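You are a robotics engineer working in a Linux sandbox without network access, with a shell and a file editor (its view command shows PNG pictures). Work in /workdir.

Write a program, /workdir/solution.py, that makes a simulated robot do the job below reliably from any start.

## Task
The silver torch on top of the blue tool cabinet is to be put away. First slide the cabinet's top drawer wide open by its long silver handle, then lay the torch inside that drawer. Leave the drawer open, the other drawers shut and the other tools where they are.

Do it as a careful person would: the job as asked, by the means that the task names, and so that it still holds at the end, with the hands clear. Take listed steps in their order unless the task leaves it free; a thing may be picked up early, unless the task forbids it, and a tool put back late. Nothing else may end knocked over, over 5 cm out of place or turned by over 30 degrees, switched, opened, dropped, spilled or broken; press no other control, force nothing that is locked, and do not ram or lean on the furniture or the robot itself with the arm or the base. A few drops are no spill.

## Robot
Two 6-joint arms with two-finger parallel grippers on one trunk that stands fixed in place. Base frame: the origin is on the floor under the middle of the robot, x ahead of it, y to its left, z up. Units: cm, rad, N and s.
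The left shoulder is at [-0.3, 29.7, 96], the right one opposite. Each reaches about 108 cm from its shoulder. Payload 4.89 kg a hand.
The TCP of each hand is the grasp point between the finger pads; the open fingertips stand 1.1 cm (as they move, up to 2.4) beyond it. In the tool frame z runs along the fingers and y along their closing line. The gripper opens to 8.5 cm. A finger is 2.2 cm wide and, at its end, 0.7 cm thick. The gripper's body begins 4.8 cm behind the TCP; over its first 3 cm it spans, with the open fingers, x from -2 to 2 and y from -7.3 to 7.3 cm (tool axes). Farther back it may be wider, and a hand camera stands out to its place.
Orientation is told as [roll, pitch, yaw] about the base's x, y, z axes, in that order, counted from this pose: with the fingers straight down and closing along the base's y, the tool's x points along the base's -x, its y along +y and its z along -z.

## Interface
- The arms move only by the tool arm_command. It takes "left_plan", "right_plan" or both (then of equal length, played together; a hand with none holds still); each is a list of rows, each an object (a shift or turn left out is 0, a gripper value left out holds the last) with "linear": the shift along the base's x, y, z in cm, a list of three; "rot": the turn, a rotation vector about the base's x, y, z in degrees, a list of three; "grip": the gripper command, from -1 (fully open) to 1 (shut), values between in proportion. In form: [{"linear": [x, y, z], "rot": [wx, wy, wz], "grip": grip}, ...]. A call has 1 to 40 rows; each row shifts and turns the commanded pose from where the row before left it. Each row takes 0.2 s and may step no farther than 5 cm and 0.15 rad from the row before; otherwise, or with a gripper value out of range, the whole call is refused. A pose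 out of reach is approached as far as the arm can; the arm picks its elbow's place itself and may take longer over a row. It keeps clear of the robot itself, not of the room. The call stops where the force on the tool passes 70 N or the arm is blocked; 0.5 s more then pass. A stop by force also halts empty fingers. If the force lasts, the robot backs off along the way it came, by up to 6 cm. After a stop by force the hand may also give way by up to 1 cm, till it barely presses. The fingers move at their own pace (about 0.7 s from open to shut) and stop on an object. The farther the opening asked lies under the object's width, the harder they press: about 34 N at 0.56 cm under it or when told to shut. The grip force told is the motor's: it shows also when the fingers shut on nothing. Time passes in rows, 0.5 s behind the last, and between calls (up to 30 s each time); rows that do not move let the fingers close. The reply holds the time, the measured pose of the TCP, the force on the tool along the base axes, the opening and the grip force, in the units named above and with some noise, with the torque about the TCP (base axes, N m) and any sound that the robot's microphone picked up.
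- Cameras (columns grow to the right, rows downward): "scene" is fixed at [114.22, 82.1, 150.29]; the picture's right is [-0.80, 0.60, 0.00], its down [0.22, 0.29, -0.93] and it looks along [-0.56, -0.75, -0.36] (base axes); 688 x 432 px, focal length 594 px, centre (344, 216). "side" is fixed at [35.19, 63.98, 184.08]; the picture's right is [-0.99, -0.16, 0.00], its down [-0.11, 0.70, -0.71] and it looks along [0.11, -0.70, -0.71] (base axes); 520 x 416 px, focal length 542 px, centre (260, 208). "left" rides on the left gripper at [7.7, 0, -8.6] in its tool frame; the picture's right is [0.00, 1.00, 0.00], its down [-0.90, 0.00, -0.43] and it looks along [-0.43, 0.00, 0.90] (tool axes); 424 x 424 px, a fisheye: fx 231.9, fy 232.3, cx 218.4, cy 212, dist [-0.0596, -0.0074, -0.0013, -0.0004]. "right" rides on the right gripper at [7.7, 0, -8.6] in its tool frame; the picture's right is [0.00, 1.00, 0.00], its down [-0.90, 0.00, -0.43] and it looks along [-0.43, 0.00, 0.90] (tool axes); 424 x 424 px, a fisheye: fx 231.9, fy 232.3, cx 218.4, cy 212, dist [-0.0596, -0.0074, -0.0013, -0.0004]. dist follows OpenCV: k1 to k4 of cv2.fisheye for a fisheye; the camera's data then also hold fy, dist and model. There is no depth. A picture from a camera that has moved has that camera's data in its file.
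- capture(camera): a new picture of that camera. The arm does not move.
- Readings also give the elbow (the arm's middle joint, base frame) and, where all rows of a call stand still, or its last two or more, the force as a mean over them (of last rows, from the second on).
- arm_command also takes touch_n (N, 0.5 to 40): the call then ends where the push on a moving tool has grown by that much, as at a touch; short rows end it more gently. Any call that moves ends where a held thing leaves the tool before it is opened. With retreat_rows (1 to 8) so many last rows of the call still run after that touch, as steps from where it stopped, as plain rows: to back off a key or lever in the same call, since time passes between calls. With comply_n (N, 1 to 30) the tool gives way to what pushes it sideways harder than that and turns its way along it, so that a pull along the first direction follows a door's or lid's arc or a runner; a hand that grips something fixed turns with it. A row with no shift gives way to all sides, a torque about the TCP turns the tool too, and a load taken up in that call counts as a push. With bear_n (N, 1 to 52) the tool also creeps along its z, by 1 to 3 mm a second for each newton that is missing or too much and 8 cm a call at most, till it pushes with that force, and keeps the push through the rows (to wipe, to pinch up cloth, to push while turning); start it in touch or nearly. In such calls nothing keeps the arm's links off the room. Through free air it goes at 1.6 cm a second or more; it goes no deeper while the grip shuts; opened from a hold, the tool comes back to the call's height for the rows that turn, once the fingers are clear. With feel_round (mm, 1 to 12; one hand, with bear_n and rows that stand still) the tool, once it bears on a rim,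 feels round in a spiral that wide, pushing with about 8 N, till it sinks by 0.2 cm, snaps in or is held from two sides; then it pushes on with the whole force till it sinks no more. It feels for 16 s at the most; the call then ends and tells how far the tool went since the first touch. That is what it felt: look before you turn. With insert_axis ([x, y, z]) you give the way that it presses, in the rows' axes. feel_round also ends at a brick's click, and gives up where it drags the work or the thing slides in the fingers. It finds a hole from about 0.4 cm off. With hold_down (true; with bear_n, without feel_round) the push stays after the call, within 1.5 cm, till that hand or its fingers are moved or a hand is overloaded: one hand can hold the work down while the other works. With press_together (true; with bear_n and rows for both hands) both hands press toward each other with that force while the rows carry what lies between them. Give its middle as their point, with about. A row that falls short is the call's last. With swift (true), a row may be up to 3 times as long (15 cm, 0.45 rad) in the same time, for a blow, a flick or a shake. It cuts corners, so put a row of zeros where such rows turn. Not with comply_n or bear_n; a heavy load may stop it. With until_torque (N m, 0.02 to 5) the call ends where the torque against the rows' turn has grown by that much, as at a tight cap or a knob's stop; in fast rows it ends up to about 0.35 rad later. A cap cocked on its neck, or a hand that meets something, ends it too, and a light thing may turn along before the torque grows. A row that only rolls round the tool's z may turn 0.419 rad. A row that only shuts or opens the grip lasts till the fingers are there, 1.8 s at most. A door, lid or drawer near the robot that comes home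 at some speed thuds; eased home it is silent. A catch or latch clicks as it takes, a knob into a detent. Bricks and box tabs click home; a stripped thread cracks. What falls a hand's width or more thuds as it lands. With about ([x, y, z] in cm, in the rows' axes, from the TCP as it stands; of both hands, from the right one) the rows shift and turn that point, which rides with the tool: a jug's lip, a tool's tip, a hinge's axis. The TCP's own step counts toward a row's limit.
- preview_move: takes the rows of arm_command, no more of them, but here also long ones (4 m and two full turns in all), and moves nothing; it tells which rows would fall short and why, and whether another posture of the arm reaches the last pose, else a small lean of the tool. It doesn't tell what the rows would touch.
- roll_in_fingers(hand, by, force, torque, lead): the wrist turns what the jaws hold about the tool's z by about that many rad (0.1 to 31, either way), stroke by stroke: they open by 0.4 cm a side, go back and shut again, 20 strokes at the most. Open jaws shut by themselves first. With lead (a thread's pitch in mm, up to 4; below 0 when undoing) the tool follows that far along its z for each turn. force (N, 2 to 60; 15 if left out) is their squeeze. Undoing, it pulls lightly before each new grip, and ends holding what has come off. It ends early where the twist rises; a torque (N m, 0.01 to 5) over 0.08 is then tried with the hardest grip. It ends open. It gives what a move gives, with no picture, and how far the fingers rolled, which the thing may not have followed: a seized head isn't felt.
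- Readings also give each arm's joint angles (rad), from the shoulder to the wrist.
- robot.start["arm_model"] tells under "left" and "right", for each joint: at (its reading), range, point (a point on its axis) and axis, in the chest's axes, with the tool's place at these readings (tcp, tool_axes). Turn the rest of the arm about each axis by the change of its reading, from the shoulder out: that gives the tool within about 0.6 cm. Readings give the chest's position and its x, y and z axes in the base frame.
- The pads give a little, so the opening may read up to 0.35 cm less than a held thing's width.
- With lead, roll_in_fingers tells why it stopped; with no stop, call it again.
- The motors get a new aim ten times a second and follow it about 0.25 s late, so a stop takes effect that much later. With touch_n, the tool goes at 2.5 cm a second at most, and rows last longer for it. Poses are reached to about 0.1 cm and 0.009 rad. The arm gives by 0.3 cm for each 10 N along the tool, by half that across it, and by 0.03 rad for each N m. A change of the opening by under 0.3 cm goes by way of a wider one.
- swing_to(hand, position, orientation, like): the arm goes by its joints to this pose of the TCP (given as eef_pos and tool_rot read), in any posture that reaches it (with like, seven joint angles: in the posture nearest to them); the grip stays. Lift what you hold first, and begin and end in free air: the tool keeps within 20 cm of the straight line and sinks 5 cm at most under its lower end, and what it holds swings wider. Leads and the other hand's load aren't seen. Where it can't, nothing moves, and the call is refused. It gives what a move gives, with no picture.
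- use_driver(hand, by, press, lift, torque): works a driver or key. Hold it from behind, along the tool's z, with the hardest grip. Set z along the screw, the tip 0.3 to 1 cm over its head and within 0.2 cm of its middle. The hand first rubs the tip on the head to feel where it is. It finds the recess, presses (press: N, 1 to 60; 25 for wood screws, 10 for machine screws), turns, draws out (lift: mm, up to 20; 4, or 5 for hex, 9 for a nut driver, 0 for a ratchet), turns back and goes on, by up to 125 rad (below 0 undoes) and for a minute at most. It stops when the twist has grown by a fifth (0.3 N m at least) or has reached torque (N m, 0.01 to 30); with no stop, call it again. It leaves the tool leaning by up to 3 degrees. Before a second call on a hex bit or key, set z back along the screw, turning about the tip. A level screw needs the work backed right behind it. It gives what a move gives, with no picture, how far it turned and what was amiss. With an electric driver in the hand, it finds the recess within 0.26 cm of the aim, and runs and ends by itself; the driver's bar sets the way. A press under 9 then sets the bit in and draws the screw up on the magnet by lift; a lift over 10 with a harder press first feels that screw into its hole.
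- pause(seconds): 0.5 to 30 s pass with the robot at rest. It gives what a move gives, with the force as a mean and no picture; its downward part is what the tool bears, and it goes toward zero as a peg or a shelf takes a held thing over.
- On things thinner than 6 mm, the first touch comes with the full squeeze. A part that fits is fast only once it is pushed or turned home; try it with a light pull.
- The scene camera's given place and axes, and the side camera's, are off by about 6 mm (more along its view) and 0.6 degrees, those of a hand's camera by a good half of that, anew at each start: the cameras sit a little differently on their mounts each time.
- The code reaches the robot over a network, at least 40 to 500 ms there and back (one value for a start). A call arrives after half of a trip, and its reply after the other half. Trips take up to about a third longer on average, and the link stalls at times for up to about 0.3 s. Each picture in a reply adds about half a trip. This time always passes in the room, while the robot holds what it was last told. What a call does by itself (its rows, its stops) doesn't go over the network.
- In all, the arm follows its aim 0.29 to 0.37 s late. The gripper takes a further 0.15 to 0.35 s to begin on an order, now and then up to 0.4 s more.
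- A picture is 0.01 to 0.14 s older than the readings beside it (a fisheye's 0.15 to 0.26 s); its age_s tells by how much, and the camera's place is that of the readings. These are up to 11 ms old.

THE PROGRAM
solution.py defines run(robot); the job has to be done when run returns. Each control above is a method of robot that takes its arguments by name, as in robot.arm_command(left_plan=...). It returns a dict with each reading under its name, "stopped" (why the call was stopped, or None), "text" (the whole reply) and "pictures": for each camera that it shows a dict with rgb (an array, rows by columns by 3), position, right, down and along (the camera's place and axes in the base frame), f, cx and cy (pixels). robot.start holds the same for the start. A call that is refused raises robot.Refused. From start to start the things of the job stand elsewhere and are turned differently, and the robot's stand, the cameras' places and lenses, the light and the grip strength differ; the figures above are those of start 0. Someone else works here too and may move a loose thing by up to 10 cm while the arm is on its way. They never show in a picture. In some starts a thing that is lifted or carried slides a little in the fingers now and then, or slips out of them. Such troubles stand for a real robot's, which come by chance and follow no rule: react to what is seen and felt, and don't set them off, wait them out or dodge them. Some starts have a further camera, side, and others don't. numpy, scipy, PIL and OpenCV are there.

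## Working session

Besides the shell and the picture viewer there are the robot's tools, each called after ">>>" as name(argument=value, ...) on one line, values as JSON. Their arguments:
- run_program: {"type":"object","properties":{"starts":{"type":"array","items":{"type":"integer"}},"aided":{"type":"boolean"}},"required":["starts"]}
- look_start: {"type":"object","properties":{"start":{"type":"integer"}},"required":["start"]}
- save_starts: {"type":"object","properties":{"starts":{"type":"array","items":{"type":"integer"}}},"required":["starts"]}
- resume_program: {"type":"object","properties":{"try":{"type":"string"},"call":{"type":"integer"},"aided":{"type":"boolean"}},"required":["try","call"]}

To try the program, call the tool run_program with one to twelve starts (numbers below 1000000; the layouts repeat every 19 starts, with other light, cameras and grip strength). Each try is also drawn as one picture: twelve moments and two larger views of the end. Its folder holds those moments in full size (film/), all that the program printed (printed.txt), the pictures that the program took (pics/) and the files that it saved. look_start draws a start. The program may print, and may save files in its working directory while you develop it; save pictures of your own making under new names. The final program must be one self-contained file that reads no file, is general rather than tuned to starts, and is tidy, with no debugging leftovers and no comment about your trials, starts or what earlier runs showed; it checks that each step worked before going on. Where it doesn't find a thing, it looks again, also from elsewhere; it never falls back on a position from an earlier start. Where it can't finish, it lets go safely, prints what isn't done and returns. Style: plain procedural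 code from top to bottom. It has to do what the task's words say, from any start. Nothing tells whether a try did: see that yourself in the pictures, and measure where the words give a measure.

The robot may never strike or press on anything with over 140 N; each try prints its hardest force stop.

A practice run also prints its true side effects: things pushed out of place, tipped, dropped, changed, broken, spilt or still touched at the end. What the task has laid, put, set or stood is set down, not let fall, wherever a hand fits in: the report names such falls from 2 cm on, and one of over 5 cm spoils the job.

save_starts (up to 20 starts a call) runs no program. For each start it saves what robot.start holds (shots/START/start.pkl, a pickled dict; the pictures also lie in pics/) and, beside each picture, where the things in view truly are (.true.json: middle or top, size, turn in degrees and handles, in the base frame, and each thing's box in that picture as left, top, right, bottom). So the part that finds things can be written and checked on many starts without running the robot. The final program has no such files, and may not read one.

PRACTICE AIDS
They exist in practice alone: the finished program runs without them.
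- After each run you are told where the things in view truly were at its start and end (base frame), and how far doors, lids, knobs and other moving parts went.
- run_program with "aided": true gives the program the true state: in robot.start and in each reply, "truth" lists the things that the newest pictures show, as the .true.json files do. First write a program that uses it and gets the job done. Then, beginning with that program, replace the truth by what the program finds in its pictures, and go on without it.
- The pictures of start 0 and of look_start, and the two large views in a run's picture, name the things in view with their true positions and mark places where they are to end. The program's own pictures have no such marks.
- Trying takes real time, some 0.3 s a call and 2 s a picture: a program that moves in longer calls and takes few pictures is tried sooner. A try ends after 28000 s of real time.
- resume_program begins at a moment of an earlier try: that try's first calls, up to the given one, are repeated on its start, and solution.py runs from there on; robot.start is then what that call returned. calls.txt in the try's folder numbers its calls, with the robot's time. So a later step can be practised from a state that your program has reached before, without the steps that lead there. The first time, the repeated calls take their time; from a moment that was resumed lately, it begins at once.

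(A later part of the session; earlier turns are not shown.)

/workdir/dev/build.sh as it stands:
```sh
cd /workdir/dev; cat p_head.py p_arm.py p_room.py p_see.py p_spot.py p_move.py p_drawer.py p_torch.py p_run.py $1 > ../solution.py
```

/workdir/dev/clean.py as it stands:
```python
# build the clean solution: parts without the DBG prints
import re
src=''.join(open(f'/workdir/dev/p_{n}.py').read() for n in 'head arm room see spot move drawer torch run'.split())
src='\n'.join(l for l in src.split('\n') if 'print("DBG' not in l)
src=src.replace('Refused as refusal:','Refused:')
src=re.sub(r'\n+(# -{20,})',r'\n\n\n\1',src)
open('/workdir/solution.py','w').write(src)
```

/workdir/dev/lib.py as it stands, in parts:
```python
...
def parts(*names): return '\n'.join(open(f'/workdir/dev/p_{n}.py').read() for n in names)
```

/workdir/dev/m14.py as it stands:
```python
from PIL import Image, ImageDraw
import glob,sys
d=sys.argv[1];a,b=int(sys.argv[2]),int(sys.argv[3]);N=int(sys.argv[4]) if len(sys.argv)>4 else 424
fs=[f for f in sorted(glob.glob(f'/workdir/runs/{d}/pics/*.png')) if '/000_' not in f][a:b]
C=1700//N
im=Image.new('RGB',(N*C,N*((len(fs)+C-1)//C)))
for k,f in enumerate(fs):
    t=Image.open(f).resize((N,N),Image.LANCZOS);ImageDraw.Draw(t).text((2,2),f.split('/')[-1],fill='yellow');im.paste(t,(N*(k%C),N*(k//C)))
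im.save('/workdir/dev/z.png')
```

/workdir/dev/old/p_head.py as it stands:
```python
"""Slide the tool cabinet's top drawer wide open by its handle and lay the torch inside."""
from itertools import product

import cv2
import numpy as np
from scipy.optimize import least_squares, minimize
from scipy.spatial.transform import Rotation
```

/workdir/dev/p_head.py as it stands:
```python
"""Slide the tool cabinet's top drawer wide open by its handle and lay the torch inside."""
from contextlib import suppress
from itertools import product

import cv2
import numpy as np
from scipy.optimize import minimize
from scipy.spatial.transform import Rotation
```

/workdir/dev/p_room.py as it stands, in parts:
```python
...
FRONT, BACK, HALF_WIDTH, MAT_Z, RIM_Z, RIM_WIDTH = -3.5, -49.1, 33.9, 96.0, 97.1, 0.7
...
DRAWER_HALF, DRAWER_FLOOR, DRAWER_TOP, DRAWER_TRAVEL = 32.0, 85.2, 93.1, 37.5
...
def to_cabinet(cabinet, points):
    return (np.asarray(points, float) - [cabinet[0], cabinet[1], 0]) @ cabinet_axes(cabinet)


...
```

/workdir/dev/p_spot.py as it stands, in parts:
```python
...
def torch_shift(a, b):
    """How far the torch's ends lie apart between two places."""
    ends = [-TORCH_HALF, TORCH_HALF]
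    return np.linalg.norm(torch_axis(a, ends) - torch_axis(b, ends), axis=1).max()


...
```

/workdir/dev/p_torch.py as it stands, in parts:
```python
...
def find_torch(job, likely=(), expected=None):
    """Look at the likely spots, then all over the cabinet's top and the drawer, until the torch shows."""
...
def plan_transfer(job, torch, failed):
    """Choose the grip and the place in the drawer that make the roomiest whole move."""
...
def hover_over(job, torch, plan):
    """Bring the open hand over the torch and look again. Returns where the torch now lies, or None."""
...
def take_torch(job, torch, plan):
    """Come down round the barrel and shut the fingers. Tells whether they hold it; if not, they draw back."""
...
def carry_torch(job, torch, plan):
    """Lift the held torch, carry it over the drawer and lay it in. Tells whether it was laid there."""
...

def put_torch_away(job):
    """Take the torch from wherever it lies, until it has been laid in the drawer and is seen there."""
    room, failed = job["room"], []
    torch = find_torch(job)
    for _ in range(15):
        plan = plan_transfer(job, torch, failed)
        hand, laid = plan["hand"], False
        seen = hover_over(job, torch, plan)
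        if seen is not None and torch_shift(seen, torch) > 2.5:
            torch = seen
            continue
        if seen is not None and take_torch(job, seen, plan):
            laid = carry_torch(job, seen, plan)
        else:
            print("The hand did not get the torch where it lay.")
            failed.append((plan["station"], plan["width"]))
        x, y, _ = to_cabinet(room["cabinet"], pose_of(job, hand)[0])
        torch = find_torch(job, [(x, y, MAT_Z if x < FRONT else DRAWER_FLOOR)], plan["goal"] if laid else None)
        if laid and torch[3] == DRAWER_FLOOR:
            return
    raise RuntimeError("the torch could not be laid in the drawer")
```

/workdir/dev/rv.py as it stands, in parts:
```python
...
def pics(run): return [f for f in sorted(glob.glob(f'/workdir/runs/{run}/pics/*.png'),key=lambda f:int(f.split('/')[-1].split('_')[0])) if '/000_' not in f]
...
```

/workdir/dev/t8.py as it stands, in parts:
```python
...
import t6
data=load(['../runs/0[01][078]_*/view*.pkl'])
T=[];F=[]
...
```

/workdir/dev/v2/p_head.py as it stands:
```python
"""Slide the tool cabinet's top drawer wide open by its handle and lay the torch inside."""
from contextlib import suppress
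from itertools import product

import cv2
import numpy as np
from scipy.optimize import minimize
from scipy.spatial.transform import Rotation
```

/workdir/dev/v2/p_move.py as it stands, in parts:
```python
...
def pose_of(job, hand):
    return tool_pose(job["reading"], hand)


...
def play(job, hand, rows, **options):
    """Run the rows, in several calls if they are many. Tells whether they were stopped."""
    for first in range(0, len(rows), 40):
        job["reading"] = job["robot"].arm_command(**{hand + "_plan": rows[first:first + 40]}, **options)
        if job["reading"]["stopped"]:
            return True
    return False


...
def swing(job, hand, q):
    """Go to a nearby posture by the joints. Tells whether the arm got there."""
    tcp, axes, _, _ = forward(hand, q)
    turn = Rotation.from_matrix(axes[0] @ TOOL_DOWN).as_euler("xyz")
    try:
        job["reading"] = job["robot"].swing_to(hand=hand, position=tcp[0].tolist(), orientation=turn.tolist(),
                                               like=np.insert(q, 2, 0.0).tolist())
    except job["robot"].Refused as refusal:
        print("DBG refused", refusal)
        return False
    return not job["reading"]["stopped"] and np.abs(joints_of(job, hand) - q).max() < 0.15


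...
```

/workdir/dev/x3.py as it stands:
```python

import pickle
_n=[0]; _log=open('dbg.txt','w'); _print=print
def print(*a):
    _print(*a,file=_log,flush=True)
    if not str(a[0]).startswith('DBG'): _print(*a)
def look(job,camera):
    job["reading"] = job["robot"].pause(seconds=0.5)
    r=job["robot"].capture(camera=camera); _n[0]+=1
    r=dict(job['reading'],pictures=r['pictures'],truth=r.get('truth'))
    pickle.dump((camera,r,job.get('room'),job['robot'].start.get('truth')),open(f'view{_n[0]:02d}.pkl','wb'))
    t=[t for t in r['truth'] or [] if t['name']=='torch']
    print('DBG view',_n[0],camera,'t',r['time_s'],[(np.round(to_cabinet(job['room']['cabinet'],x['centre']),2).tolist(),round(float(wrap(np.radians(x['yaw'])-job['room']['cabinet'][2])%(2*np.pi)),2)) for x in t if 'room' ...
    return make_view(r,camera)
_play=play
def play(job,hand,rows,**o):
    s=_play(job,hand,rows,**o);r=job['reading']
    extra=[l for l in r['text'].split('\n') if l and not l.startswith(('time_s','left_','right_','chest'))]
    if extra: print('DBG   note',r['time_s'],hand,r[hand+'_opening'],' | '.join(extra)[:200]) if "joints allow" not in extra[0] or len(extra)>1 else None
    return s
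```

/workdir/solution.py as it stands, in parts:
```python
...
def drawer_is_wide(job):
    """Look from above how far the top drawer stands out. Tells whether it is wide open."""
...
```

```bash
cd /workdir/dev; python3 - <<'EOF'
def sub(f,a,b):
    s=open(f).read();assert s.count(a)==1,(f,a,s.count(a));open(f,'w').write(s.replace(a,b))
s=open('p_torch.py').read()
a=s.index('def put_torch_away')
s=s[:a]+'''def put_torch_away(job):
    """Take the torch from wherever it lies, until it has been laid in the drawer and is seen there."""
    room, failed = job["room"], []
    torch, seen_twice = find_torch(job), False
    for _ in range(15):
        plan = plan_transfer(job, torch, failed)
        hand, laid = plan["hand"], False
        seen = hover_over(job, torch, plan)
        if seen is not None and torch_shift(seen, torch) > 2.5:
            torch, seen_twice = seen, False
            continue
        if seen is not None:
            torch = seen
        if (seen is not None or seen_twice) and take_torch(job, torch, plan):
            laid = carry_torch(job, torch, plan)
        else:
            print("The hand did not get the torch where it lay.")
            failed.append((plan["station"], plan["width"]))
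        x, y, _ = to_cabinet(room["cabinet"], pose_of(job, hand)[0])
        found = find_torch(job, [(x, y, MAT_Z if x < FRONT else DRAWER_FLOOR)], plan["goal"] if laid else None)
        if laid and found[3] == DRAWER_FLOOR:
            return
        torch, seen_twice = found, torch_shift(found, torch) < 2.5
    raise RuntimeError("the torch could not be laid in the drawer")

'''
open('p_torch.py','w').write(s)
EOF
awk '{printf "%s:%s:%s ", $1,$2,$4}' ../runs/015_start204/calls.txt | sed 's/swing_to/sw/g; s/arm_command/arm/g'; echo; grep -c . ../runs/01[145]*/calls.txt | tr '\n' ' ' | sed 's/..\/runs\///g; s/\/calls.txt//g'
```

```text
1:7.6:sw 2:9.1:sw 3:10.6:sw 4:12.2:sw 5:13.3:pause 6:13.5:capture 7:17.7:sw 8:19.3:sw 9:20.9:sw 10:22.0:pause 11:22.2:capture 12:34.8:sw 13:37.0:sw 14:38.3:sw 15:40.8:sw 16:42.3:sw 17:43.8:sw 18:45.5:sw 19:47.1:sw 20:49.3:sw 21:51.0:sw 22:52.6:sw 23:54.6:arm 24:56.2:arm 25:59.1:arm 26:60.5:arm 27:62.4:arm 28:65.8:arm 29:67.4:arm 30:70.0:arm 31:74.4:arm 32:78.7:arm 33:81.9:arm 34:83.5:arm 35:85.3:arm 36:91.0:arm 37:95.3:sw 38:97.0:sw 39:98.6:sw 40:100.9:sw 41:102.5:sw 42:103.9:sw 43:105.3:sw 44:112.0:sw 45:114.3:sw 46:115.7:sw 47:117.1:sw 48:118.5:sw 49:119.8:sw 50:121.2:sw 51:122.6:sw 52:124.0:sw 53:125.3:sw 54:126.6:sw 55:127.9:sw 56:129.3:sw 57:130.6:sw 58:131.9:sw 59:133.8:sw 60:135.2:sw 61:136.6:sw 62:137.8:pause 63:137.9:capture 64:141.2:sw 65:142.8:sw 66:144.4:sw 67:146.0:sw 68:147.6:sw 69:148.8:pause 70:149.0:capture 71:154.4:sw 72:155.9:sw 73:157.4:sw 74:159.0:sw 75:160.0:arm 76:161.1:pause 77:161.3:capture 78:165.9:arm 79:167.3:arm 80:171.5:arm 81:172.9:arm 82:174.9:arm 83:179.8:arm 84:186.6:arm 85:189.6:arm 86:191.0:arm 87:194.1:arm 88:195.6:sw 89:196.7:sw 90:197.8:sw 91:199.0:sw 92:200.4:sw 93:201.9:sw 94:203.3:sw 95:205.0:arm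 96:206.1:pause 97:206.3:capture 98:211.7:sw 99:212.9:sw 100:214.0:pause 101:214.2:capture 
011_start100:104 011_start101:128 011_start102:96 011_start103:77 011_start104:77 011_start105:110 011_start106:81 011_start107:69 011_start108:78 011_start109:81 011_start110:117 011_start111:73 014_start112:72 014_start113:86 014_start114:73 014_start115:97 014_start116:73 014_start117:76 014_start118:123 014_start2214:92 014_start3315:98 014_start4416:97 014_start55517:79 014_start666618:69 015_start200:86 015_start201:83 015_start202:89 015_start203:117 015_start204:101 015_start205:497 015_start206:92 015_start207:73 015_start208:87 015_start209:170 015_start210:74 015_start211:100 
```

```bash
cd /workdir/dev; cat > t10.py <<'EOF'
import sys,glob,numpy as np,lib,rv,io,contextlib
G={};exec(lib.parts('head','arm','room','see','spot'),G)
runs=sorted(d.split('/')[-1] for d in glob.glob('../runs/01[145]_*'))
for run in runs[int(sys.argv[1])::2]:
    if run[-3:] in('205','209'): continue
    room,cab=rv.room(G,run);out=[]
    for f in rv.pics(run)[2:]:
        with contextlib.redirect_stdout(io.StringIO()): t=G['spot_torch'](rv.mk(G,f),room)
        out.append(f.split('/')[-1][:3]+('-' if t is None else f"{'T' if t[3]==96 else 'D'}({t[0]:.0f},{t[1]:.0f},{np.degrees(t[2])%360:.0f})"))
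    print(run,' '.join(out),flush=True)
EOF
export OMP_NUM_THREADS=1; python3 t10.py 0 > a.txt & python3 t10.py 1 > b.txt; wait; sort a.txt b.txt
```

```text
011_start100 059T(-23,23,84) 064T(-24,23,81) 080T(-24,23,81) 096D(14,-2,119) 108D(14,-2,118) 125D(14,0,119) 130D(15,0,120)
011_start101 062- 067T(-25,14,178) 077T(-26,14,179) 097D(15,-0,179) 110D(15,0,177) 128D(15,0,180) 134D(15,0,179) 151D(15,0,180) 158D(15,-0,178)
011_start102 054- 059T(-21,20,91) 073T(-21,20,90) 086T(-13,16,79) 096T(-13,15,80) 116D(15,1,80) 121D(15,1,80)
011_start103 058- 063T(-31,20,179) 075T(-32,20,179) 095D(15,-0,179) 099D(15,-0,179)
011_start104 055- 061T(-20,22,46) 073T(-20,22,47) 093D(14,0,48) 098D(14,0,47)
011_start105 064- 076T(-35,27,178) 083T(-35,27,176) 100T(-35,19,183) 110T(-35,20,183) 132D(14,15,241) 136D(14,15,241)
011_start106 060- 068T(-38,20,111) 080T(-39,21,112) 100D(15,-1,141) 104D(14,-1,141)
011_start107 054T(-18,22,131) 060T(-18,22,131) 066T(-18,22,130) 086D(14,-0,129) 091D(14,-0,131)
011_start108 054- 060T(-29,17,21) 076T(-28,17,22) 095D(14,-0,18) 100D(15,-0,20)
011_start109 064- 070T(-22,23,41) 079T(-21,23,41) 099D(14,7,37) 104D(14,8,39)
011_start110 060- 069T(-37,26,325) 079T(-37,26,325) 095T(-28,26,347) 102T(-28,26,347) 116T(-28,26,346) 122T(-28,26,347) 140D(14,-0,346) 144D(15,-0,345)
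011_start111 054- 063T(-33,19,289) 069T(-33,19,290) 090D(15,-0,318) 095D(15,-0,318)
014_start112 050- 055T(-35,20,6) 067T(-35,20,5) 088- 093D(15,-0,7)
014_start113 071- 081T(-33,15,328) 087T(-32,14,328) 106D(14,8,358) 111D(14,8,358)
014_start114 055- 060T(-19,18,203) 070T(-19,18,202) 089D(15,0,203) 094D(15,0,202)
014_start115 057- 062T(-31,23,69) 072T(-31,23,69) 089T(-39,22,70) 098T(-39,22,70) 118D(14,-0,70) 123D(14,0,71)
014_start116 054- 060T(-41,18,137) 070T(-41,18,137) 089D(15,-0,137) 093D(15,-0,139)
014_start117 056- 061T(-23,19,100) 073T(-23,19,100) 092D(14,-0,99) 097D(14,-0,100)
014_start118 056- 062T(-37,25,259) 074T(-37,24,259) 091T(-38,25,242) 099T(-38,25,242) 117D(12,3,248) 129D(11,3,247) 146D(15,0,249) 150D(15,0,248)
014_start2214 069- 084T(-35,26,177) 091T(-34,26,176) 112D(14,14,235) 117D(13,15,233)
014_start3315 057- 062T(-20,22,45) 073T(-20,21,47) 092T(-13,25,46) 100T(-13,25,47) 120D(14,0,46) 124D(15,0,44)
014_start4416 055- 061T(-30,20,179) 070T(-31,19,179) 087T(-29,27,169) 099T(-30,28,169) 117D(15,-0,168) 122D(15,-0,168)
014_start55517 061- 071T(-33,15,329) 077T(-33,15,329) 096D(14,8,357) 101D(14,8,358)
014_start666618 054- 059T(-23,19,100) 065T(-23,19,100) 085D(15,-0,101) 090D(15,-1,101)
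015_start200 063- 075T(-34,27,178) 082T(-35,27,176) 103D(14,15,237) 108D(14,15,237)
015_start201 063- 071T(-39,20,110) 083T(-39,20,111) 103D(15,-0,111) 107D(15,-0,112)
015_start202 052- 058T(-18,21,130) 064T(-18,21,130) 076T(-12,18,128) 088T(-12,18,128) 107D(15,-0,129) 112D(15,-0,130)
015_start203 055- 064T(-29,18,21) 071T(-30,18,21) 083T(-39,20,34) 094T(-38,19,34) 111D(14,0,28) 121D(14,0,27) 140D(15,0,30) 144D(15,0,27)
015_start204 081- 090T(-22,22,39) 098T(-22,23,41) 122D(15,8,37) 127D(15,8,38)
015_start206 054- 060T(-33,20,289) 074T(-33,19,290) 087T(-27,23,296) 093T(-28,23,297) 112D(14,-0,325) 116D(14,-0,325)
015_start207 051- 056T(-35,20,6) 068T(-36,20,5) 089D(15,0,7) 094D(15,0,7)
015_start208 071- 081T(-33,15,328) 087T(-33,15,329) 106D(14,8,358) 111D(14,8,359)
015_start210 055- 060T(-32,23,69) 070T(-32,23,68) 090D(15,0,70) 095D(15,0,69)
015_start211 055- 061T(-41,19,138) 070T(-41,19,137) 090T(-36,10,141) 103T(-37,10,141) 122D(15,-0,139) 126D(14,-1,140)
```

```bash
cd /workdir; sh dev/build.sh x3.py; python3 -c "import ast;ast.parse(open('solution.py').read())"
```

```text
(no output)
```

>>> run_program(starts=[205,209])

```text
start 205: the program ran to its end; ended at 183 s after 86 calls; force stops 0; side effects: none; picture: runs/016_start205/film.png
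truly, at the start (base frame, cm): top tool cabinet drawer middle [78.6, -14.9, 87.2], slid to 0.0 (shut 0.0, open 37.5); torch middle [74.5, -48.1, 98.2], turned 99.0 degrees; hex key set middle [84.6, -23.8, 97.4], turned 35.0 degrees
truly, at the end (base frame, cm): top tool cabinet drawer middle [52.1, 11.6, 87.2], slid to 37.5 (shut 0.0, open 37.5); torch middle [56.3, 7.4, 87.4], turned 159.0 degrees; top tool cabinet drawer inside top [58.4, 5.2, 85.2], turned -135.0 degrees
truly, parts that move: top tool cabinet drawer slides from 0 (shut) to 375 (open) mm: 0 at the start, 0 to 375 on the way, 375 at the end; second tool cabinet drawer slides from 0 (shut) to 375 (open) mm: 0 at the start, 0 to 0 on the way, 0 at the end; third tool cabinet drawer slides from 0 (shut) to 375 (open) mm: 0 at the start, 0 to 0 on the way, 0 at the end; fourth tool cabinet drawer slides from 0 (shut) to 375 (open) mm: 0 at the start, 0 to 0 on the way, 0 at the end
Done: the torch lies in the open top drawer.

start 209: the program ran to its end; ended at 224 s after 95 calls; force stops 0; side effects: none; picture: runs/016_start209/film.png
truly, at the start (base frame, cm): top tool cabinet drawer middle [82.1, -18.5, 87.2], slid to 0.0 (shut 0.0, open 37.5); torch middle [71.1, -32.6, 98.2], turned -23.0 degrees
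truly, at the end (base frame, cm): top tool cabinet drawer middle [55.6, 8.0, 87.2], slid to 37.5 (shut 0.0, open 37.5); torch middle [60.6, 4.0, 87.3], turned -14.0 degrees; top tool cabinet drawer inside top [61.9, 1.7, 85.2], turned -135.0 degrees
truly, parts that move: top tool cabinet drawer slides from 0 (shut) to 375 (open) mm: 0 at the start, 0 to 375 on the way, 375 at the end; second tool cabinet drawer slides from 0 (shut) to 375 (open) mm: 0 at the start, 0 to 0 on the way, 0 at the end; third tool cabinet drawer slides from 0 (shut) to 375 (open) mm: 0 at the start, 0 to 0 on the way, 0 at the end; fourth tool cabinet drawer slides from 0 (shut) to 375 (open) mm: 0 at the start, 0 to 0 on the way, 0 at the end
The torch slipped out of the fingers.
Done: the torch lies in the open top drawer.
```

```bash
cd /workdir/runs; for s in 205 209; do echo == $s; awk '/DBG seen/{f=1} f' 016_start$s/dbg.txt | grep -v "DBG travel" | cut -c1-220; done
```

```text
== 205
DBG seen 37.75 37.5
DBG view 4 right t 110.3 []
DBG fit [-37.07, 27.01, 5.66, 96.0, -0.98, 1.0]
DBG fit [-36.72, 26.6, 2.44, 96.0, -0.7, 0.72]
DBG plan 9.6 {'tilt': 0.79, 'roll': 0.0, 'skew': 0.0, 'side': 1, 'station': -2.6, 'width': 6, 'short': 1.43, 'hand': 'right', 'goal': [14.6, 0.0, 6.71, 85.2]}
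DBG view 5 right t 124.2 []
DBG fit [-37.24, 27.07, 5.66, 96.0, -0.99, 1.0]
DBG fit [-37.13, 26.84, 2.42, 96.0, -0.66, 0.51]
DBG fit [-37.19, 26.95, 2.61, 96.0, -0.65, 0.44]
DBG fit [-38.96, 28.23, 5.69, 96.0, -0.72, 0.71]
DBG fit [-37.24, 27.07, 5.66, 96.0, -0.99, 1.0]
DBG down [0.04 0.04 0.06] None [0.6, 0.0, -0.3]
DBG shut 3.03 29.7 [-0.2, 0.5, -0.3]
DBG carried True None 3.03 [0.3, 0.4, -2.1]
DBG   note 153.7 right 3.03 right joints allow a turn about the tool's z of: [5.236, -0.873] | stopped in row 12 (right hand): the force on the tool changed by as much as was asked; the commanded pose now lies on the row
DBG set [0.04 0.17 0.07] stopped in row 12 (right hand): the force on the tool changed by as much as was asked; the commanded pose now lies on the row's line, as far along as the tool got [-1.1, -0.5, 0.5] 3.03
DBG view 6 left t 175.4 []
DBG fit [15.26, -0.15, 0.43, 85.2, -0.81, 0.92]
DBG fit [15.6, -0.22, 3.59, 85.2, -0.7, 0.8]
DBG fit [15.25, -0.15, 6.71, 85.2, -0.81, 0.92]
DBG view 7 left t 182.5 []
DBG seen 36.75 37.5
Done: the torch lies in the open top drawer.
== 209
DBG seen 37.0 37.5
DBG view 4 right t 110.0 []
DBG fit [-18.7, 17.84, 3.54, 96.0, -0.89, 1.0]
DBG fit [-18.93, 17.72, 0.53, 96.0, -0.73, 0.71]
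DBG plan 6.3 {'tilt': 0.0, 'roll': 0.0, 'skew': 0.0, 'side': 1, 'station': -2.6, 'width': 6, 'short': 0.92, 'hand': 'right', 'goal': [14.6, 0.0, 3.54, 85.2]}
DBG view 5 right t 128.8 []
DBG fit [-18.59, 18.14, 3.52, 96.0, -0.99, 1.0]
DBG fit [-19.22, 17.95, 0.3, 96.0, -0.72, 0.61]
DBG fit [-20.69, 17.46, 3.52, 96.0, -0.79, 0.73]
DBG fit [-18.6, 18.14, 3.52, 96.0, -0.99, 1.0]
DBG down [ 0.01  0.1  -0.06] None [0.1, -0.3, -0.4]
DBG shut 2.99 25.0 [1.1, -0.3, -0.1]
DBG carried False None 0.01 [0.7, -0.5, -0.2]
DBG set [ 10.56 -36.36  16.28] None [0.7, -0.5, -0.2] 0.01
The torch slipped out of the fingers.
DBG view 6 right t 159.0 []
DBG fit [-16.88, 18.45, 3.71, 96.0, -0.96, 1.0]
DBG fit [-17.14, 18.19, 0.51, 96.0, -0.77, 0.86]
DBG plan 6.3 {'tilt': 0.0, 'roll': 0.0, 'skew': 0.0, 'side': 1, 'station': -2.6, 'width': 6, 'short': 0.92, 'hand': 'right', 'goal': [14.6, 0.0, 3.71, 85.2]}
DBG view 7 right t 173.9 []
DBG fit [-16.87, 18.75, 3.68, 96.0, -0.99, 1.0]
DBG fit [-17.54, 18.42, 0.47, 96.0, -0.72, 0.61]
DBG fit [-18.89, 17.59, 3.68, 96.0, -0.78, 0.74]
DBG fit [-16.86, 18.74, 3.68, 96.0, -0.99, 1.0]
DBG down [-0.02 -0.02 -0.04] None [-0.1, 0.0, 0.0]
DBG shut 3.02 24.8 [0.6, 0.3, 0.2]
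DBG carried True None 3.02 [-0.6, 0.1, -2.4]
DBG   note 203.5 right 2.97 right joints allow a turn about the tool's z of: [2.269, -3.665] | stopped in row 12 (right hand): the force on the tool changed by as much as was asked; the commanded pose now lies on the row
DBG set [ 0.03  0.14 -0.02] stopped in row 12 (right hand): the force on the tool changed by as much as was asked; the commanded pose now lies on the row's line, as far along as the tool got [-0.1, 0.2, -1.8] 2.97
DBG view 8 right t 214.6 []
DBG fit [14.52, -0.09, 3.71, 85.2, -0.83, 0.98]
DBG fit [14.33, -0.23, 0.7, 85.2, -0.7, 0.67]
DBG fit [14.53, -0.09, 3.71, 85.2, -0.83, 0.98]
DBG fit [14.72, -1.0, 0.54, 85.2, -0.64, 0.43]
DBG fit [14.51, -0.09, 3.71, 85.2, -0.83, 0.98]
DBG view 9 right t 222.9 []
DBG seen 37.0 37.5
Done: the torch lies in the open top drawer.
```

View /workdir/runs/016_start209/film.png

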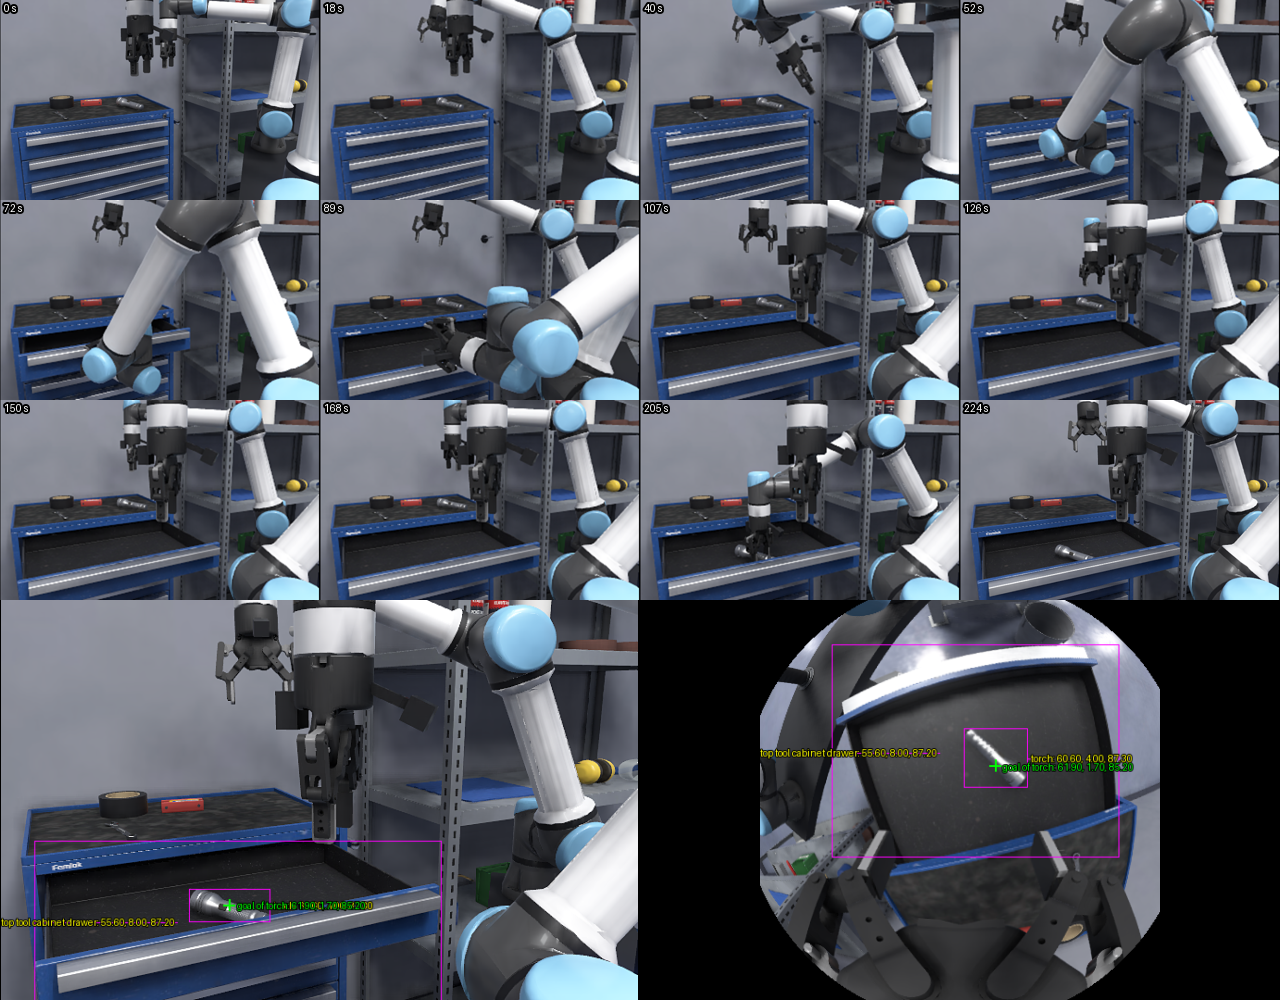

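```bash
cd /workdir; for s in 205 209; do awk 'NR>45 && NR<85{printf "%s:%s:%s ", $1,$2,$4}' runs/015_start$s/calls.txt | sed 's/swing_to/sw/g; s/arm_command/arm/g'; echo; done
cat > dev/x4.py <<'EOF'
exec(open('/workdir/dev/x3.py').read()) if False else None
EOF
cp dev/x3.py dev/x4.py; cat >> dev/x4.py <<'EOF'
def run(robot):
    job={"robot":robot,"reading":robot.pause(seconds=0.5),"room":{"cabinet":np.array(CAB),"pulled":37.5}}
    try:
        put_torch_away(job)
        print("Done",drawer_is_wide(job))
    except RuntimeError as e: print("Not done",e)
EOF
sh dev/build.sh x4.py; echo "CAB=[67.02,-3.22,2.362]" >> solution.py
```

```text
46:102.0:capture 47:105.5:sw 48:107.1:sw 49:108.8:sw 50:110.5:sw 51:112.2:sw 52:113.3:pause 53:113.4:capture 54:120.6:sw 55:121.8:sw 56:123.2:sw 57:124.6:sw 58:125.6:arm 59:126.7:pause 60:126.9:capture 61:130.6:arm 62:132.0:arm 63:136.0:arm 64:138.3:arm 65:140.3:arm 66:147.2:arm 67:149.0:arm 68:151.8:arm 69:153.3:sw 70:154.5:sw 71:155.9:sw 72:157.2:sw 73:158.8:arm 74:159.9:pause 75:160.1:capture 76:165.6:sw 77:167.2:sw 78:168.8:sw 79:169.9:pause 80:170.0:capture 81:173.9:sw 82:175.4:sw 83:177.0:sw 84:178.1:pause 
46:113.2:pause 47:113.6:capture 48:121.8:sw 49:123.6:sw 50:125.3:sw 51:127.0:sw 52:128.8:sw 53:129.9:arm 54:131.3:pause 55:131.7:capture 56:136.9:arm 57:138.5:arm 58:142.8:arm 59:144.6:arm 60:146.8:arm 61:150.1:arm 62:151.8:arm 63:154.8:arm 64:156.4:sw 65:157.7:sw 66:159.4:arm 67:161.0:pause 68:161.4:capture 69:166.5:sw 70:168.1:sw 71:169.8:sw 72:171.5:sw 73:172.8:pause 74:173.2:capture 75:178.4:sw 76:180.0:sw 77:182.4:sw 78:183.8:pause 79:184.1:capture 80:189.8:sw 81:191.6:sw 82:193.3:sw 83:194.7:pause 84:195.1:capture 
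```

>>> resume_program(try="015_start205", call=74)

```text
start 205: the program ran to its end; ended at 374 s after 121 calls; force stops 0; side effects: none; picture: runs/017_start205/film.png
truly, at the start (base frame, cm): top tool cabinet drawer middle [78.6, -14.9, 87.2], slid to 0.0 (shut 0.0, open 37.5); torch middle [74.5, -48.1, 98.2], turned 99.0 degrees; hex key set middle [84.6, -23.8, 97.4], turned 35.0 degrees
truly, at the end (base frame, cm): top tool cabinet drawer middle [52.1, 11.6, 87.2], slid to 37.5 (shut 0.0, open 37.5); torch middle [57.4, 6.7, 87.2], turned 149.0 degrees; top tool cabinet drawer inside top [58.4, 5.2, 85.2], turned -135.0 degrees
truly, parts that move: top tool cabinet drawer slides from 0 (shut) to 375 (open) mm: 0 at the start, 0 to 375 on the way, 375 at the end; second tool cabinet drawer slides from 0 (shut) to 375 (open) mm: 0 at the start, 0 to 0 on the way, 0 at the end; third tool cabinet drawer slides from 0 (shut) to 375 (open) mm: 0 at the start, 0 to 0 on the way, 0 at the end; fourth tool cabinet drawer slides from 0 (shut) to 375 (open) mm: 0 at the start, 0 to 0 on the way, 0 at the end
The hand did not get the torch where it lay.
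Done True
```

```bash
cd /workdir; cat runs/017_start205/dbg.txt | grep -v "DBG travel" | cut -c1-220; python3 dev/m14.py 017_start205 0 12; sh dev/build.sh x4.py; echo "CAB=[70.585,-6.905,2.3545]" >> solution.py
```

```text
DBG view 1 right t 168.0 []
DBG fit [6.67, 2.3, 3.18, 85.2, -0.69, 0.65]
DBG fit [5.48, 1.56, 0.23, 85.2, -0.61, 0.68]
DBG view 2 right t 179.1 []
DBG view 3 right t 190.1 []
DBG view 4 right t 208.1 []
DBG view 5 left t 225.8 []
DBG fit [5.86, 1.58, 0.18, 85.2, -0.83, 1.0]
DBG fit [6.28, 1.52, 3.33, 85.2, -0.61, 0.8]
DBG plan 6.6 {'tilt': 0.0, 'roll': 0.0, 'skew': 0.0, 'side': -1, 'station': -2.6, 'width': 6, 'short': 0.92, 'hand': 'left', 'goal': [14.6, 0.0, 0.18, 85.2]}
DBG view 6 left t 235.7 []
The hand did not get the torch where it lay.
DBG view 7 left t 245.7 []
DBG fit [5.31, 1.87, 0.23, 85.2, -0.72, 0.85]
DBG fit [5.64, 1.42, 3.35, 85.2, -0.67, 0.76]
DBG view 8 right t 260.1 []
DBG fit [5.22, 1.92, 0.17, 85.2, -0.71, 0.8]
DBG fit [5.52, 1.52, 3.32, 85.2, -0.71, 0.86]
DBG view 9 right t 268.9 []
DBG fit [6.41, 2.06, 3.21, 85.2, -0.69, 0.59]
DBG view 10 right t 279.4 []
DBG view 11 right t 290.1 []
DBG fit [7.94, 2.11, 0.17, 85.2, -0.62, 0.4]
DBG fit [7.87, 2.1, 3.25, 85.2, -0.62, 0.42]
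DBG fit [7.69, 2.02, 0.16, 85.2, -0.62, 0.43]
DBG view 12 right t 306.3 []
DBG view 13 left t 322.6 []
DBG fit [5.91, 1.58, 0.17, 85.2, -0.84, 1.0]
DBG fit [6.35, 1.57, 3.24, 85.2, -0.66, 0.83]
DBG plan 7.5 {'tilt': 0.0, 'roll': 0.0, 'skew': 0.0, 'side': -1, 'station': -2.6, 'width': 5, 'short': 0.92, 'hand': 'right', 'goal': [14.6, 0.0, 0.17, 85.2]}
DBG view 14 right t 338.0 []
DBG fit [6.21, 1.55, 0.18, 85.2, -0.86, 0.99]
DBG fit [6.21, 1.55, 0.18, 85.2, -0.86, 0.99]
DBG down [ 0.06  0.11 -0.01] None [-0.5, -0.2, 0.0]
DBG shut 2.99 30.0 [0.3, -0.2, 0.0]
DBG carried True None 2.99 [0.2, 0.6, -2.3]
DBG   note 357.2 right 2.99 right joints allow a turn about the tool's z of: [1.92, -4.189] | stopped in row 12 (right hand): the force on the tool changed by as much as was asked; the commanded pose now lies on the row'
DBG set [-0.01 -0.13  0.03] stopped in row 12 (right hand): the force on the tool changed by as much as was asked; the commanded pose now lies on the row's line, as far along as the tool got [-1.1, -0.2, -2.1] 2.99
DBG view 15 right t 367.1 []
DBG fit [14.07, -0.16, 0.21, 85.2, -0.88, 0.97]
DBG fit [14.53, -0.2, 3.38, 85.2, -0.76, 0.81]
DBG fit [14.06, -0.16, 0.21, 85.2, -0.88, 0.97]
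DBG view 16 right t 374.0 []
DBG seen 37.5 37.5
Done True
```

View /workdir/dev/z.png

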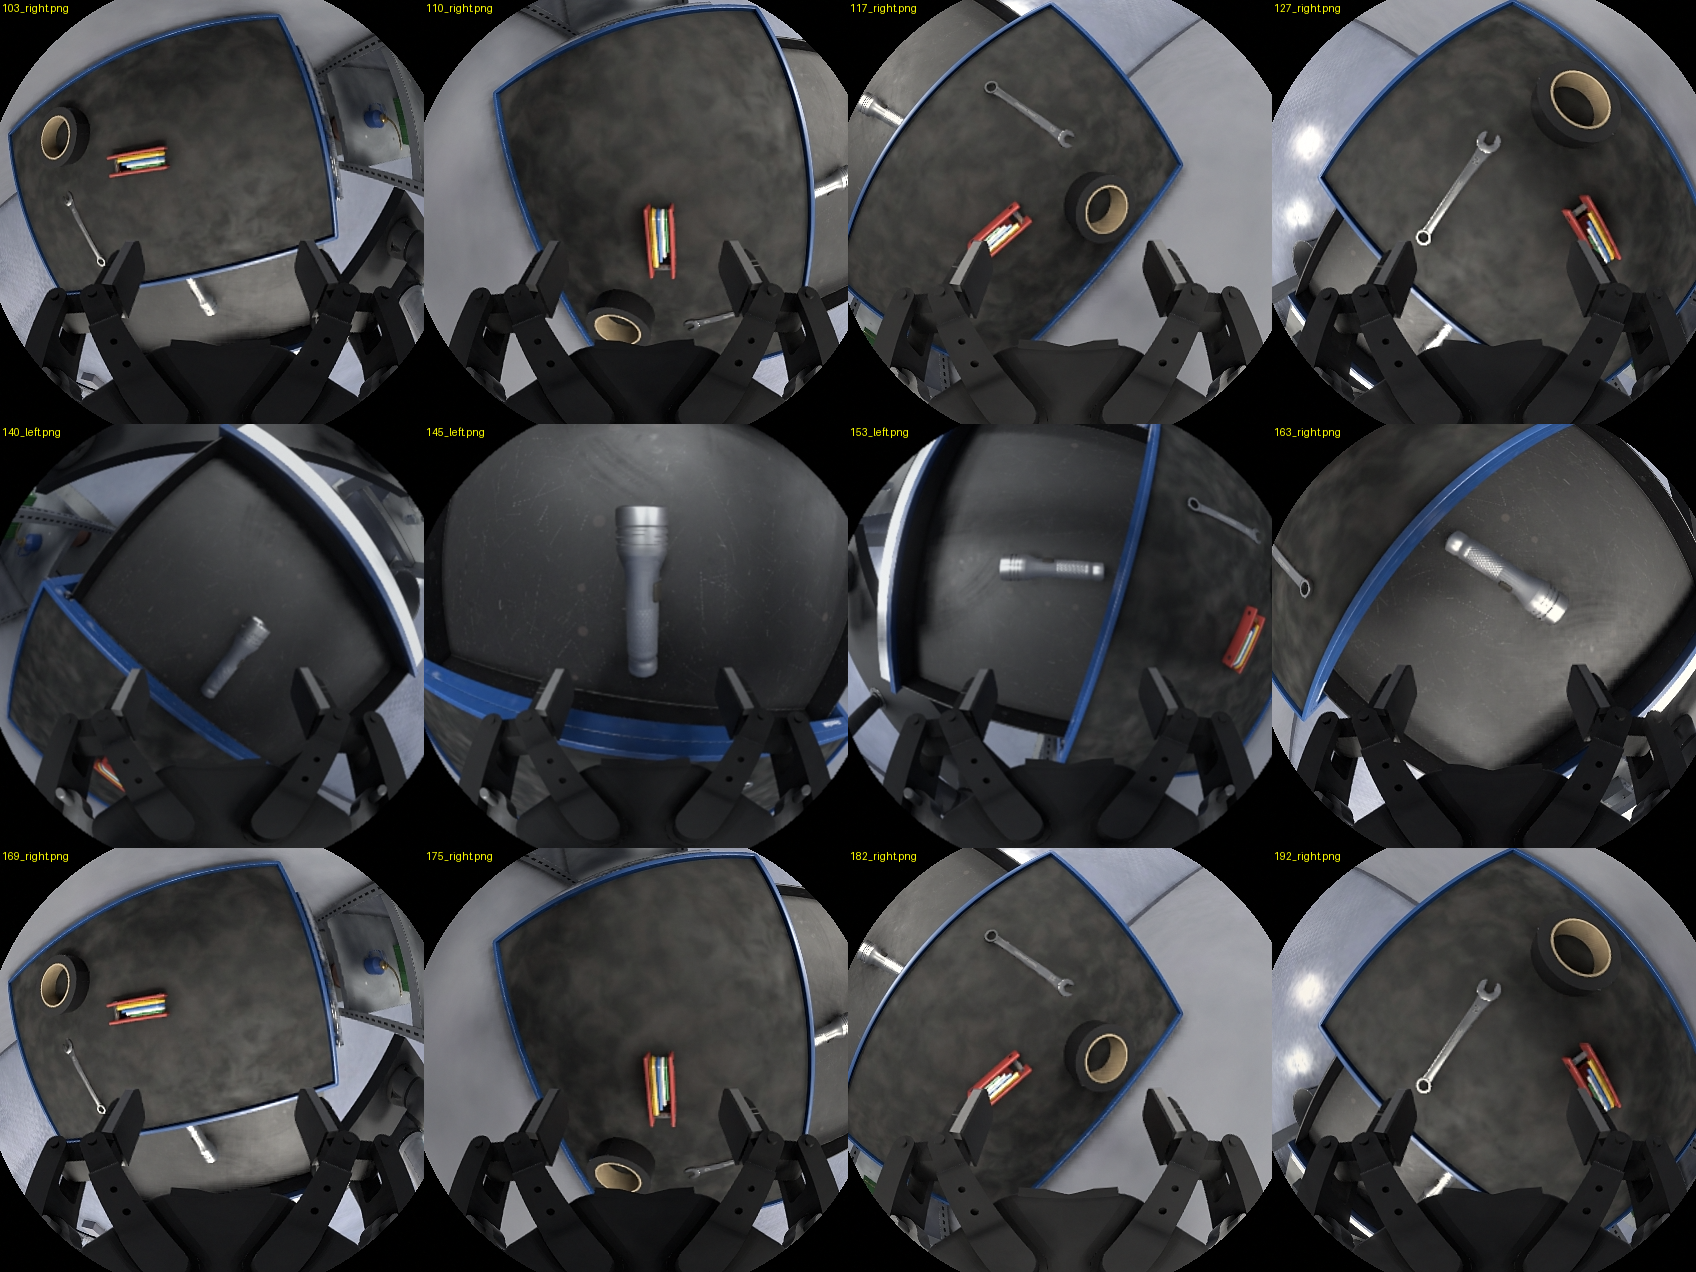

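>>> resume_program(try="015_start209", call=67)

```text
start 209: the program ran to its end; ended at 330 s after 80 calls; force stops 0; side effects: none; picture: runs/018_start209/film.png
truly, at the start (base frame, cm): top tool cabinet drawer middle [82.1, -18.5, 87.2], slid to 0.0 (shut 0.0, open 37.5); torch middle [71.1, -32.6, 98.2], turned -23.0 degrees
truly, at the end (base frame, cm): top tool cabinet drawer middle [55.6, 8.0, 87.2], slid to 37.49 (shut 0.0, open 37.5); torch middle [60.3, 3.3, 87.4], turned -35.0 degrees; top tool cabinet drawer inside top [61.9, 1.7, 85.2], turned -135.0 degrees
truly, parts that move: top tool cabinet drawer slides from 0 (shut) to 375 (open) mm: 0 at the start, 0 to 375 on the way, 374.9 at the end; second tool cabinet drawer slides from 0 (shut) to 375 (open) mm: 0 at the start, 0 to 0 on the way, 0 at the end; third tool cabinet drawer slides from 0 (shut) to 375 (open) mm: 0 at the start, 0 to 0 on the way, 0 at the end; fourth tool cabinet drawer slides from 0 (shut) to 375 (open) mm: 0 at the start, 0 to 0 on the way, 0 at the end
The torch slipped out of the fingers.
The torch slipped out of the fingers.
Done True
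```

```bash
cd /workdir; python3 dev/clean.py; cat runs/018_start209/dbg.txt | grep -v "DBG travel" | cut -c1-220; python3 dev/m14.py 018_start209 0 12
```

```text
DBG view 1 right t 168.9 []
DBG fit [-5.85, 11.67, 3.46, 96.0, -0.77, 0.78]
DBG fit [3.69, 10.04, 3.47, 85.2, -0.69, 0.68]
DBG fit [-0.33, 8.61, 0.25, 85.2, -0.68, 0.71]
DBG fit [3.18, 10.32, 0.41, 85.2, -0.66, 0.65]
DBG view 2 right t 177.4 []
DBG fit [-5.7, 11.32, 3.4, 96.0, -0.86, 0.93]
DBG fit [-5.98, 11.31, 0.41, 96.0, -0.74, 0.76]
DBG fit [-5.76, 10.44, 0.25, 96.0, -0.68, 0.64]
DBG fit [-3.09, 11.95, 3.36, 85.2, -0.79, 0.97]
DBG fit [-3.24, 11.48, 0.3, 85.2, -0.72, 0.91]
DBG plan 7.8 {'tilt': 0.0, 'roll': 0.0, 'skew': 0.0, 'side': 1, 'station': -2.6, 'width': 6, 'short': 1.29, 'hand': 'right', 'goal': [14.6, 0.0, 3.4, 85.2]}
DBG view 3 right t 194.3 []
DBG fit [-5.69, 11.8, 3.44, 96.0, -0.89, 1.0]
DBG fit [-6.43, 11.5, 0.39, 96.0, -0.74, 0.76]
DBG fit [-5.67, 11.8, 3.44, 96.0, -0.89, 0.99]
DBG fit [-6.19, 11.58, 3.37, 85.2, -0.62, 0.87]
DBG fit [-6.19, 11.58, 3.37, 85.2, -0.62, 0.87]
DBG down [-0.08  0.05  0.  ] None [1.2, 1.2, -0.1]
DBG shut 2.97 25.0 [-0.2, 0.1, -0.7]
DBG carried True None 0.01 [0.0, 0.2, 0.5]
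DBG set [-0.1   0.09 16.3 ] None [0.0, 0.2, 0.5] 0.01
The torch slipped out of the fingers.
DBG view 4 right t 225.4 []
DBG fit [12.37, 2.94, 3.31, 85.2, -0.87, 1.0]
DBG fit [12.18, 2.85, 0.27, 85.2, -0.73, 0.75]
DBG fit [12.31, 2.9, 0.06, 85.2, -0.69, 0.72]
DBG plan 6.3 {'tilt': 0.0, 'roll': 0.0, 'skew': 0.0, 'side': 1, 'station': -2.6, 'width': 6, 'short': 0.92, 'hand': 'left', 'goal': [14.6, 0.0, 3.31, 85.2]}
DBG view 5 left t 246.3 []
DBG fit [12.69, 2.37, 3.29, 85.2, -0.88, 0.95]
DBG fit [12.03, 2.32, 0.3, 85.2, -0.65, 0.48]
DBG fit [12.0, 2.24, 0.04, 85.2, -0.65, 0.67]
DBG fit [12.68, 2.38, 3.29, 85.2, -0.88, 0.95]
DBG down [-0.03  0.2   0.02] None [0.5, -0.3, -0.4]
DBG shut 2.95 24.6 [0.6, 0.5, 1.2]
DBG carried True None 2.7 [0.1, 1.0, -0.6]
DBG set [-0.03  0.03  2.68] None [0.1, 1.0, -0.6] 2.7
The torch slipped out of the fingers.
DBG view 6 left t 273.9 []
DBG fit [14.9, -0.19, 3.3, 85.2, -0.84, 0.99]
DBG fit [14.92, -0.32, 0.05, 85.2, -0.7, 0.78]
DBG fit [14.76, -0.12, 0.27, 85.2, -0.7, 0.64]
DBG plan 6.3 {'tilt': 0.0, 'roll': 0.0, 'skew': 0.0, 'side': 1, 'station': -2.6, 'width': 6, 'short': 0.92, 'hand': 'left', 'goal': [14.6, 0.0, 3.3, 85.2]}
DBG view 7 left t 288.4 []
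DBG fit [15.05, -0.16, 3.29, 85.2, -0.93, 1.0]
DBG fit [14.45, -0.21, 0.04, 85.2, -0.73, 0.77]
DBG fit [15.04, -0.16, 3.29, 85.2, -0.93, 1.0]
DBG down [-0.    0.05  0.  ] None [-0.3, 0.3, -1.3]
DBG shut 2.97 24.8 [-1.5, 1.1, -0.1]
DBG carried True None 2.97 [-0.1, -0.4, -2.9]
DBG   note 309.0 left 2.97 left joints allow a turn about the tool's z of: [2.793, -3.142] | stopped in row 11 (left hand): the force on the tool changed by as much as was asked; the commanded pose now lies on the row's 
DBG set [ 0.05 -0.11  0.05] stopped in row 11 (left hand): the force on the tool changed by as much as was asked; the commanded pose now lies on the row's line, as far along as the tool got [-0.1, -0.3, -0.3] 2.97
DBG view 8 left t 320.6 []
DBG fit [14.55, -0.48, 3.31, 85.2, -0.84, 0.99]
DBG fit [14.46, -0.93, 0.18, 85.2, -0.72, 0.81]
DBG fit [14.65, -0.45, 0.28, 85.2, -0.71, 0.71]
DBG fit [14.56, -0.48, 3.31, 85.2, -0.84, 0.99]
DBG view 9 left t 328.9 []
DBG seen 37.5 37.5
Done True
```

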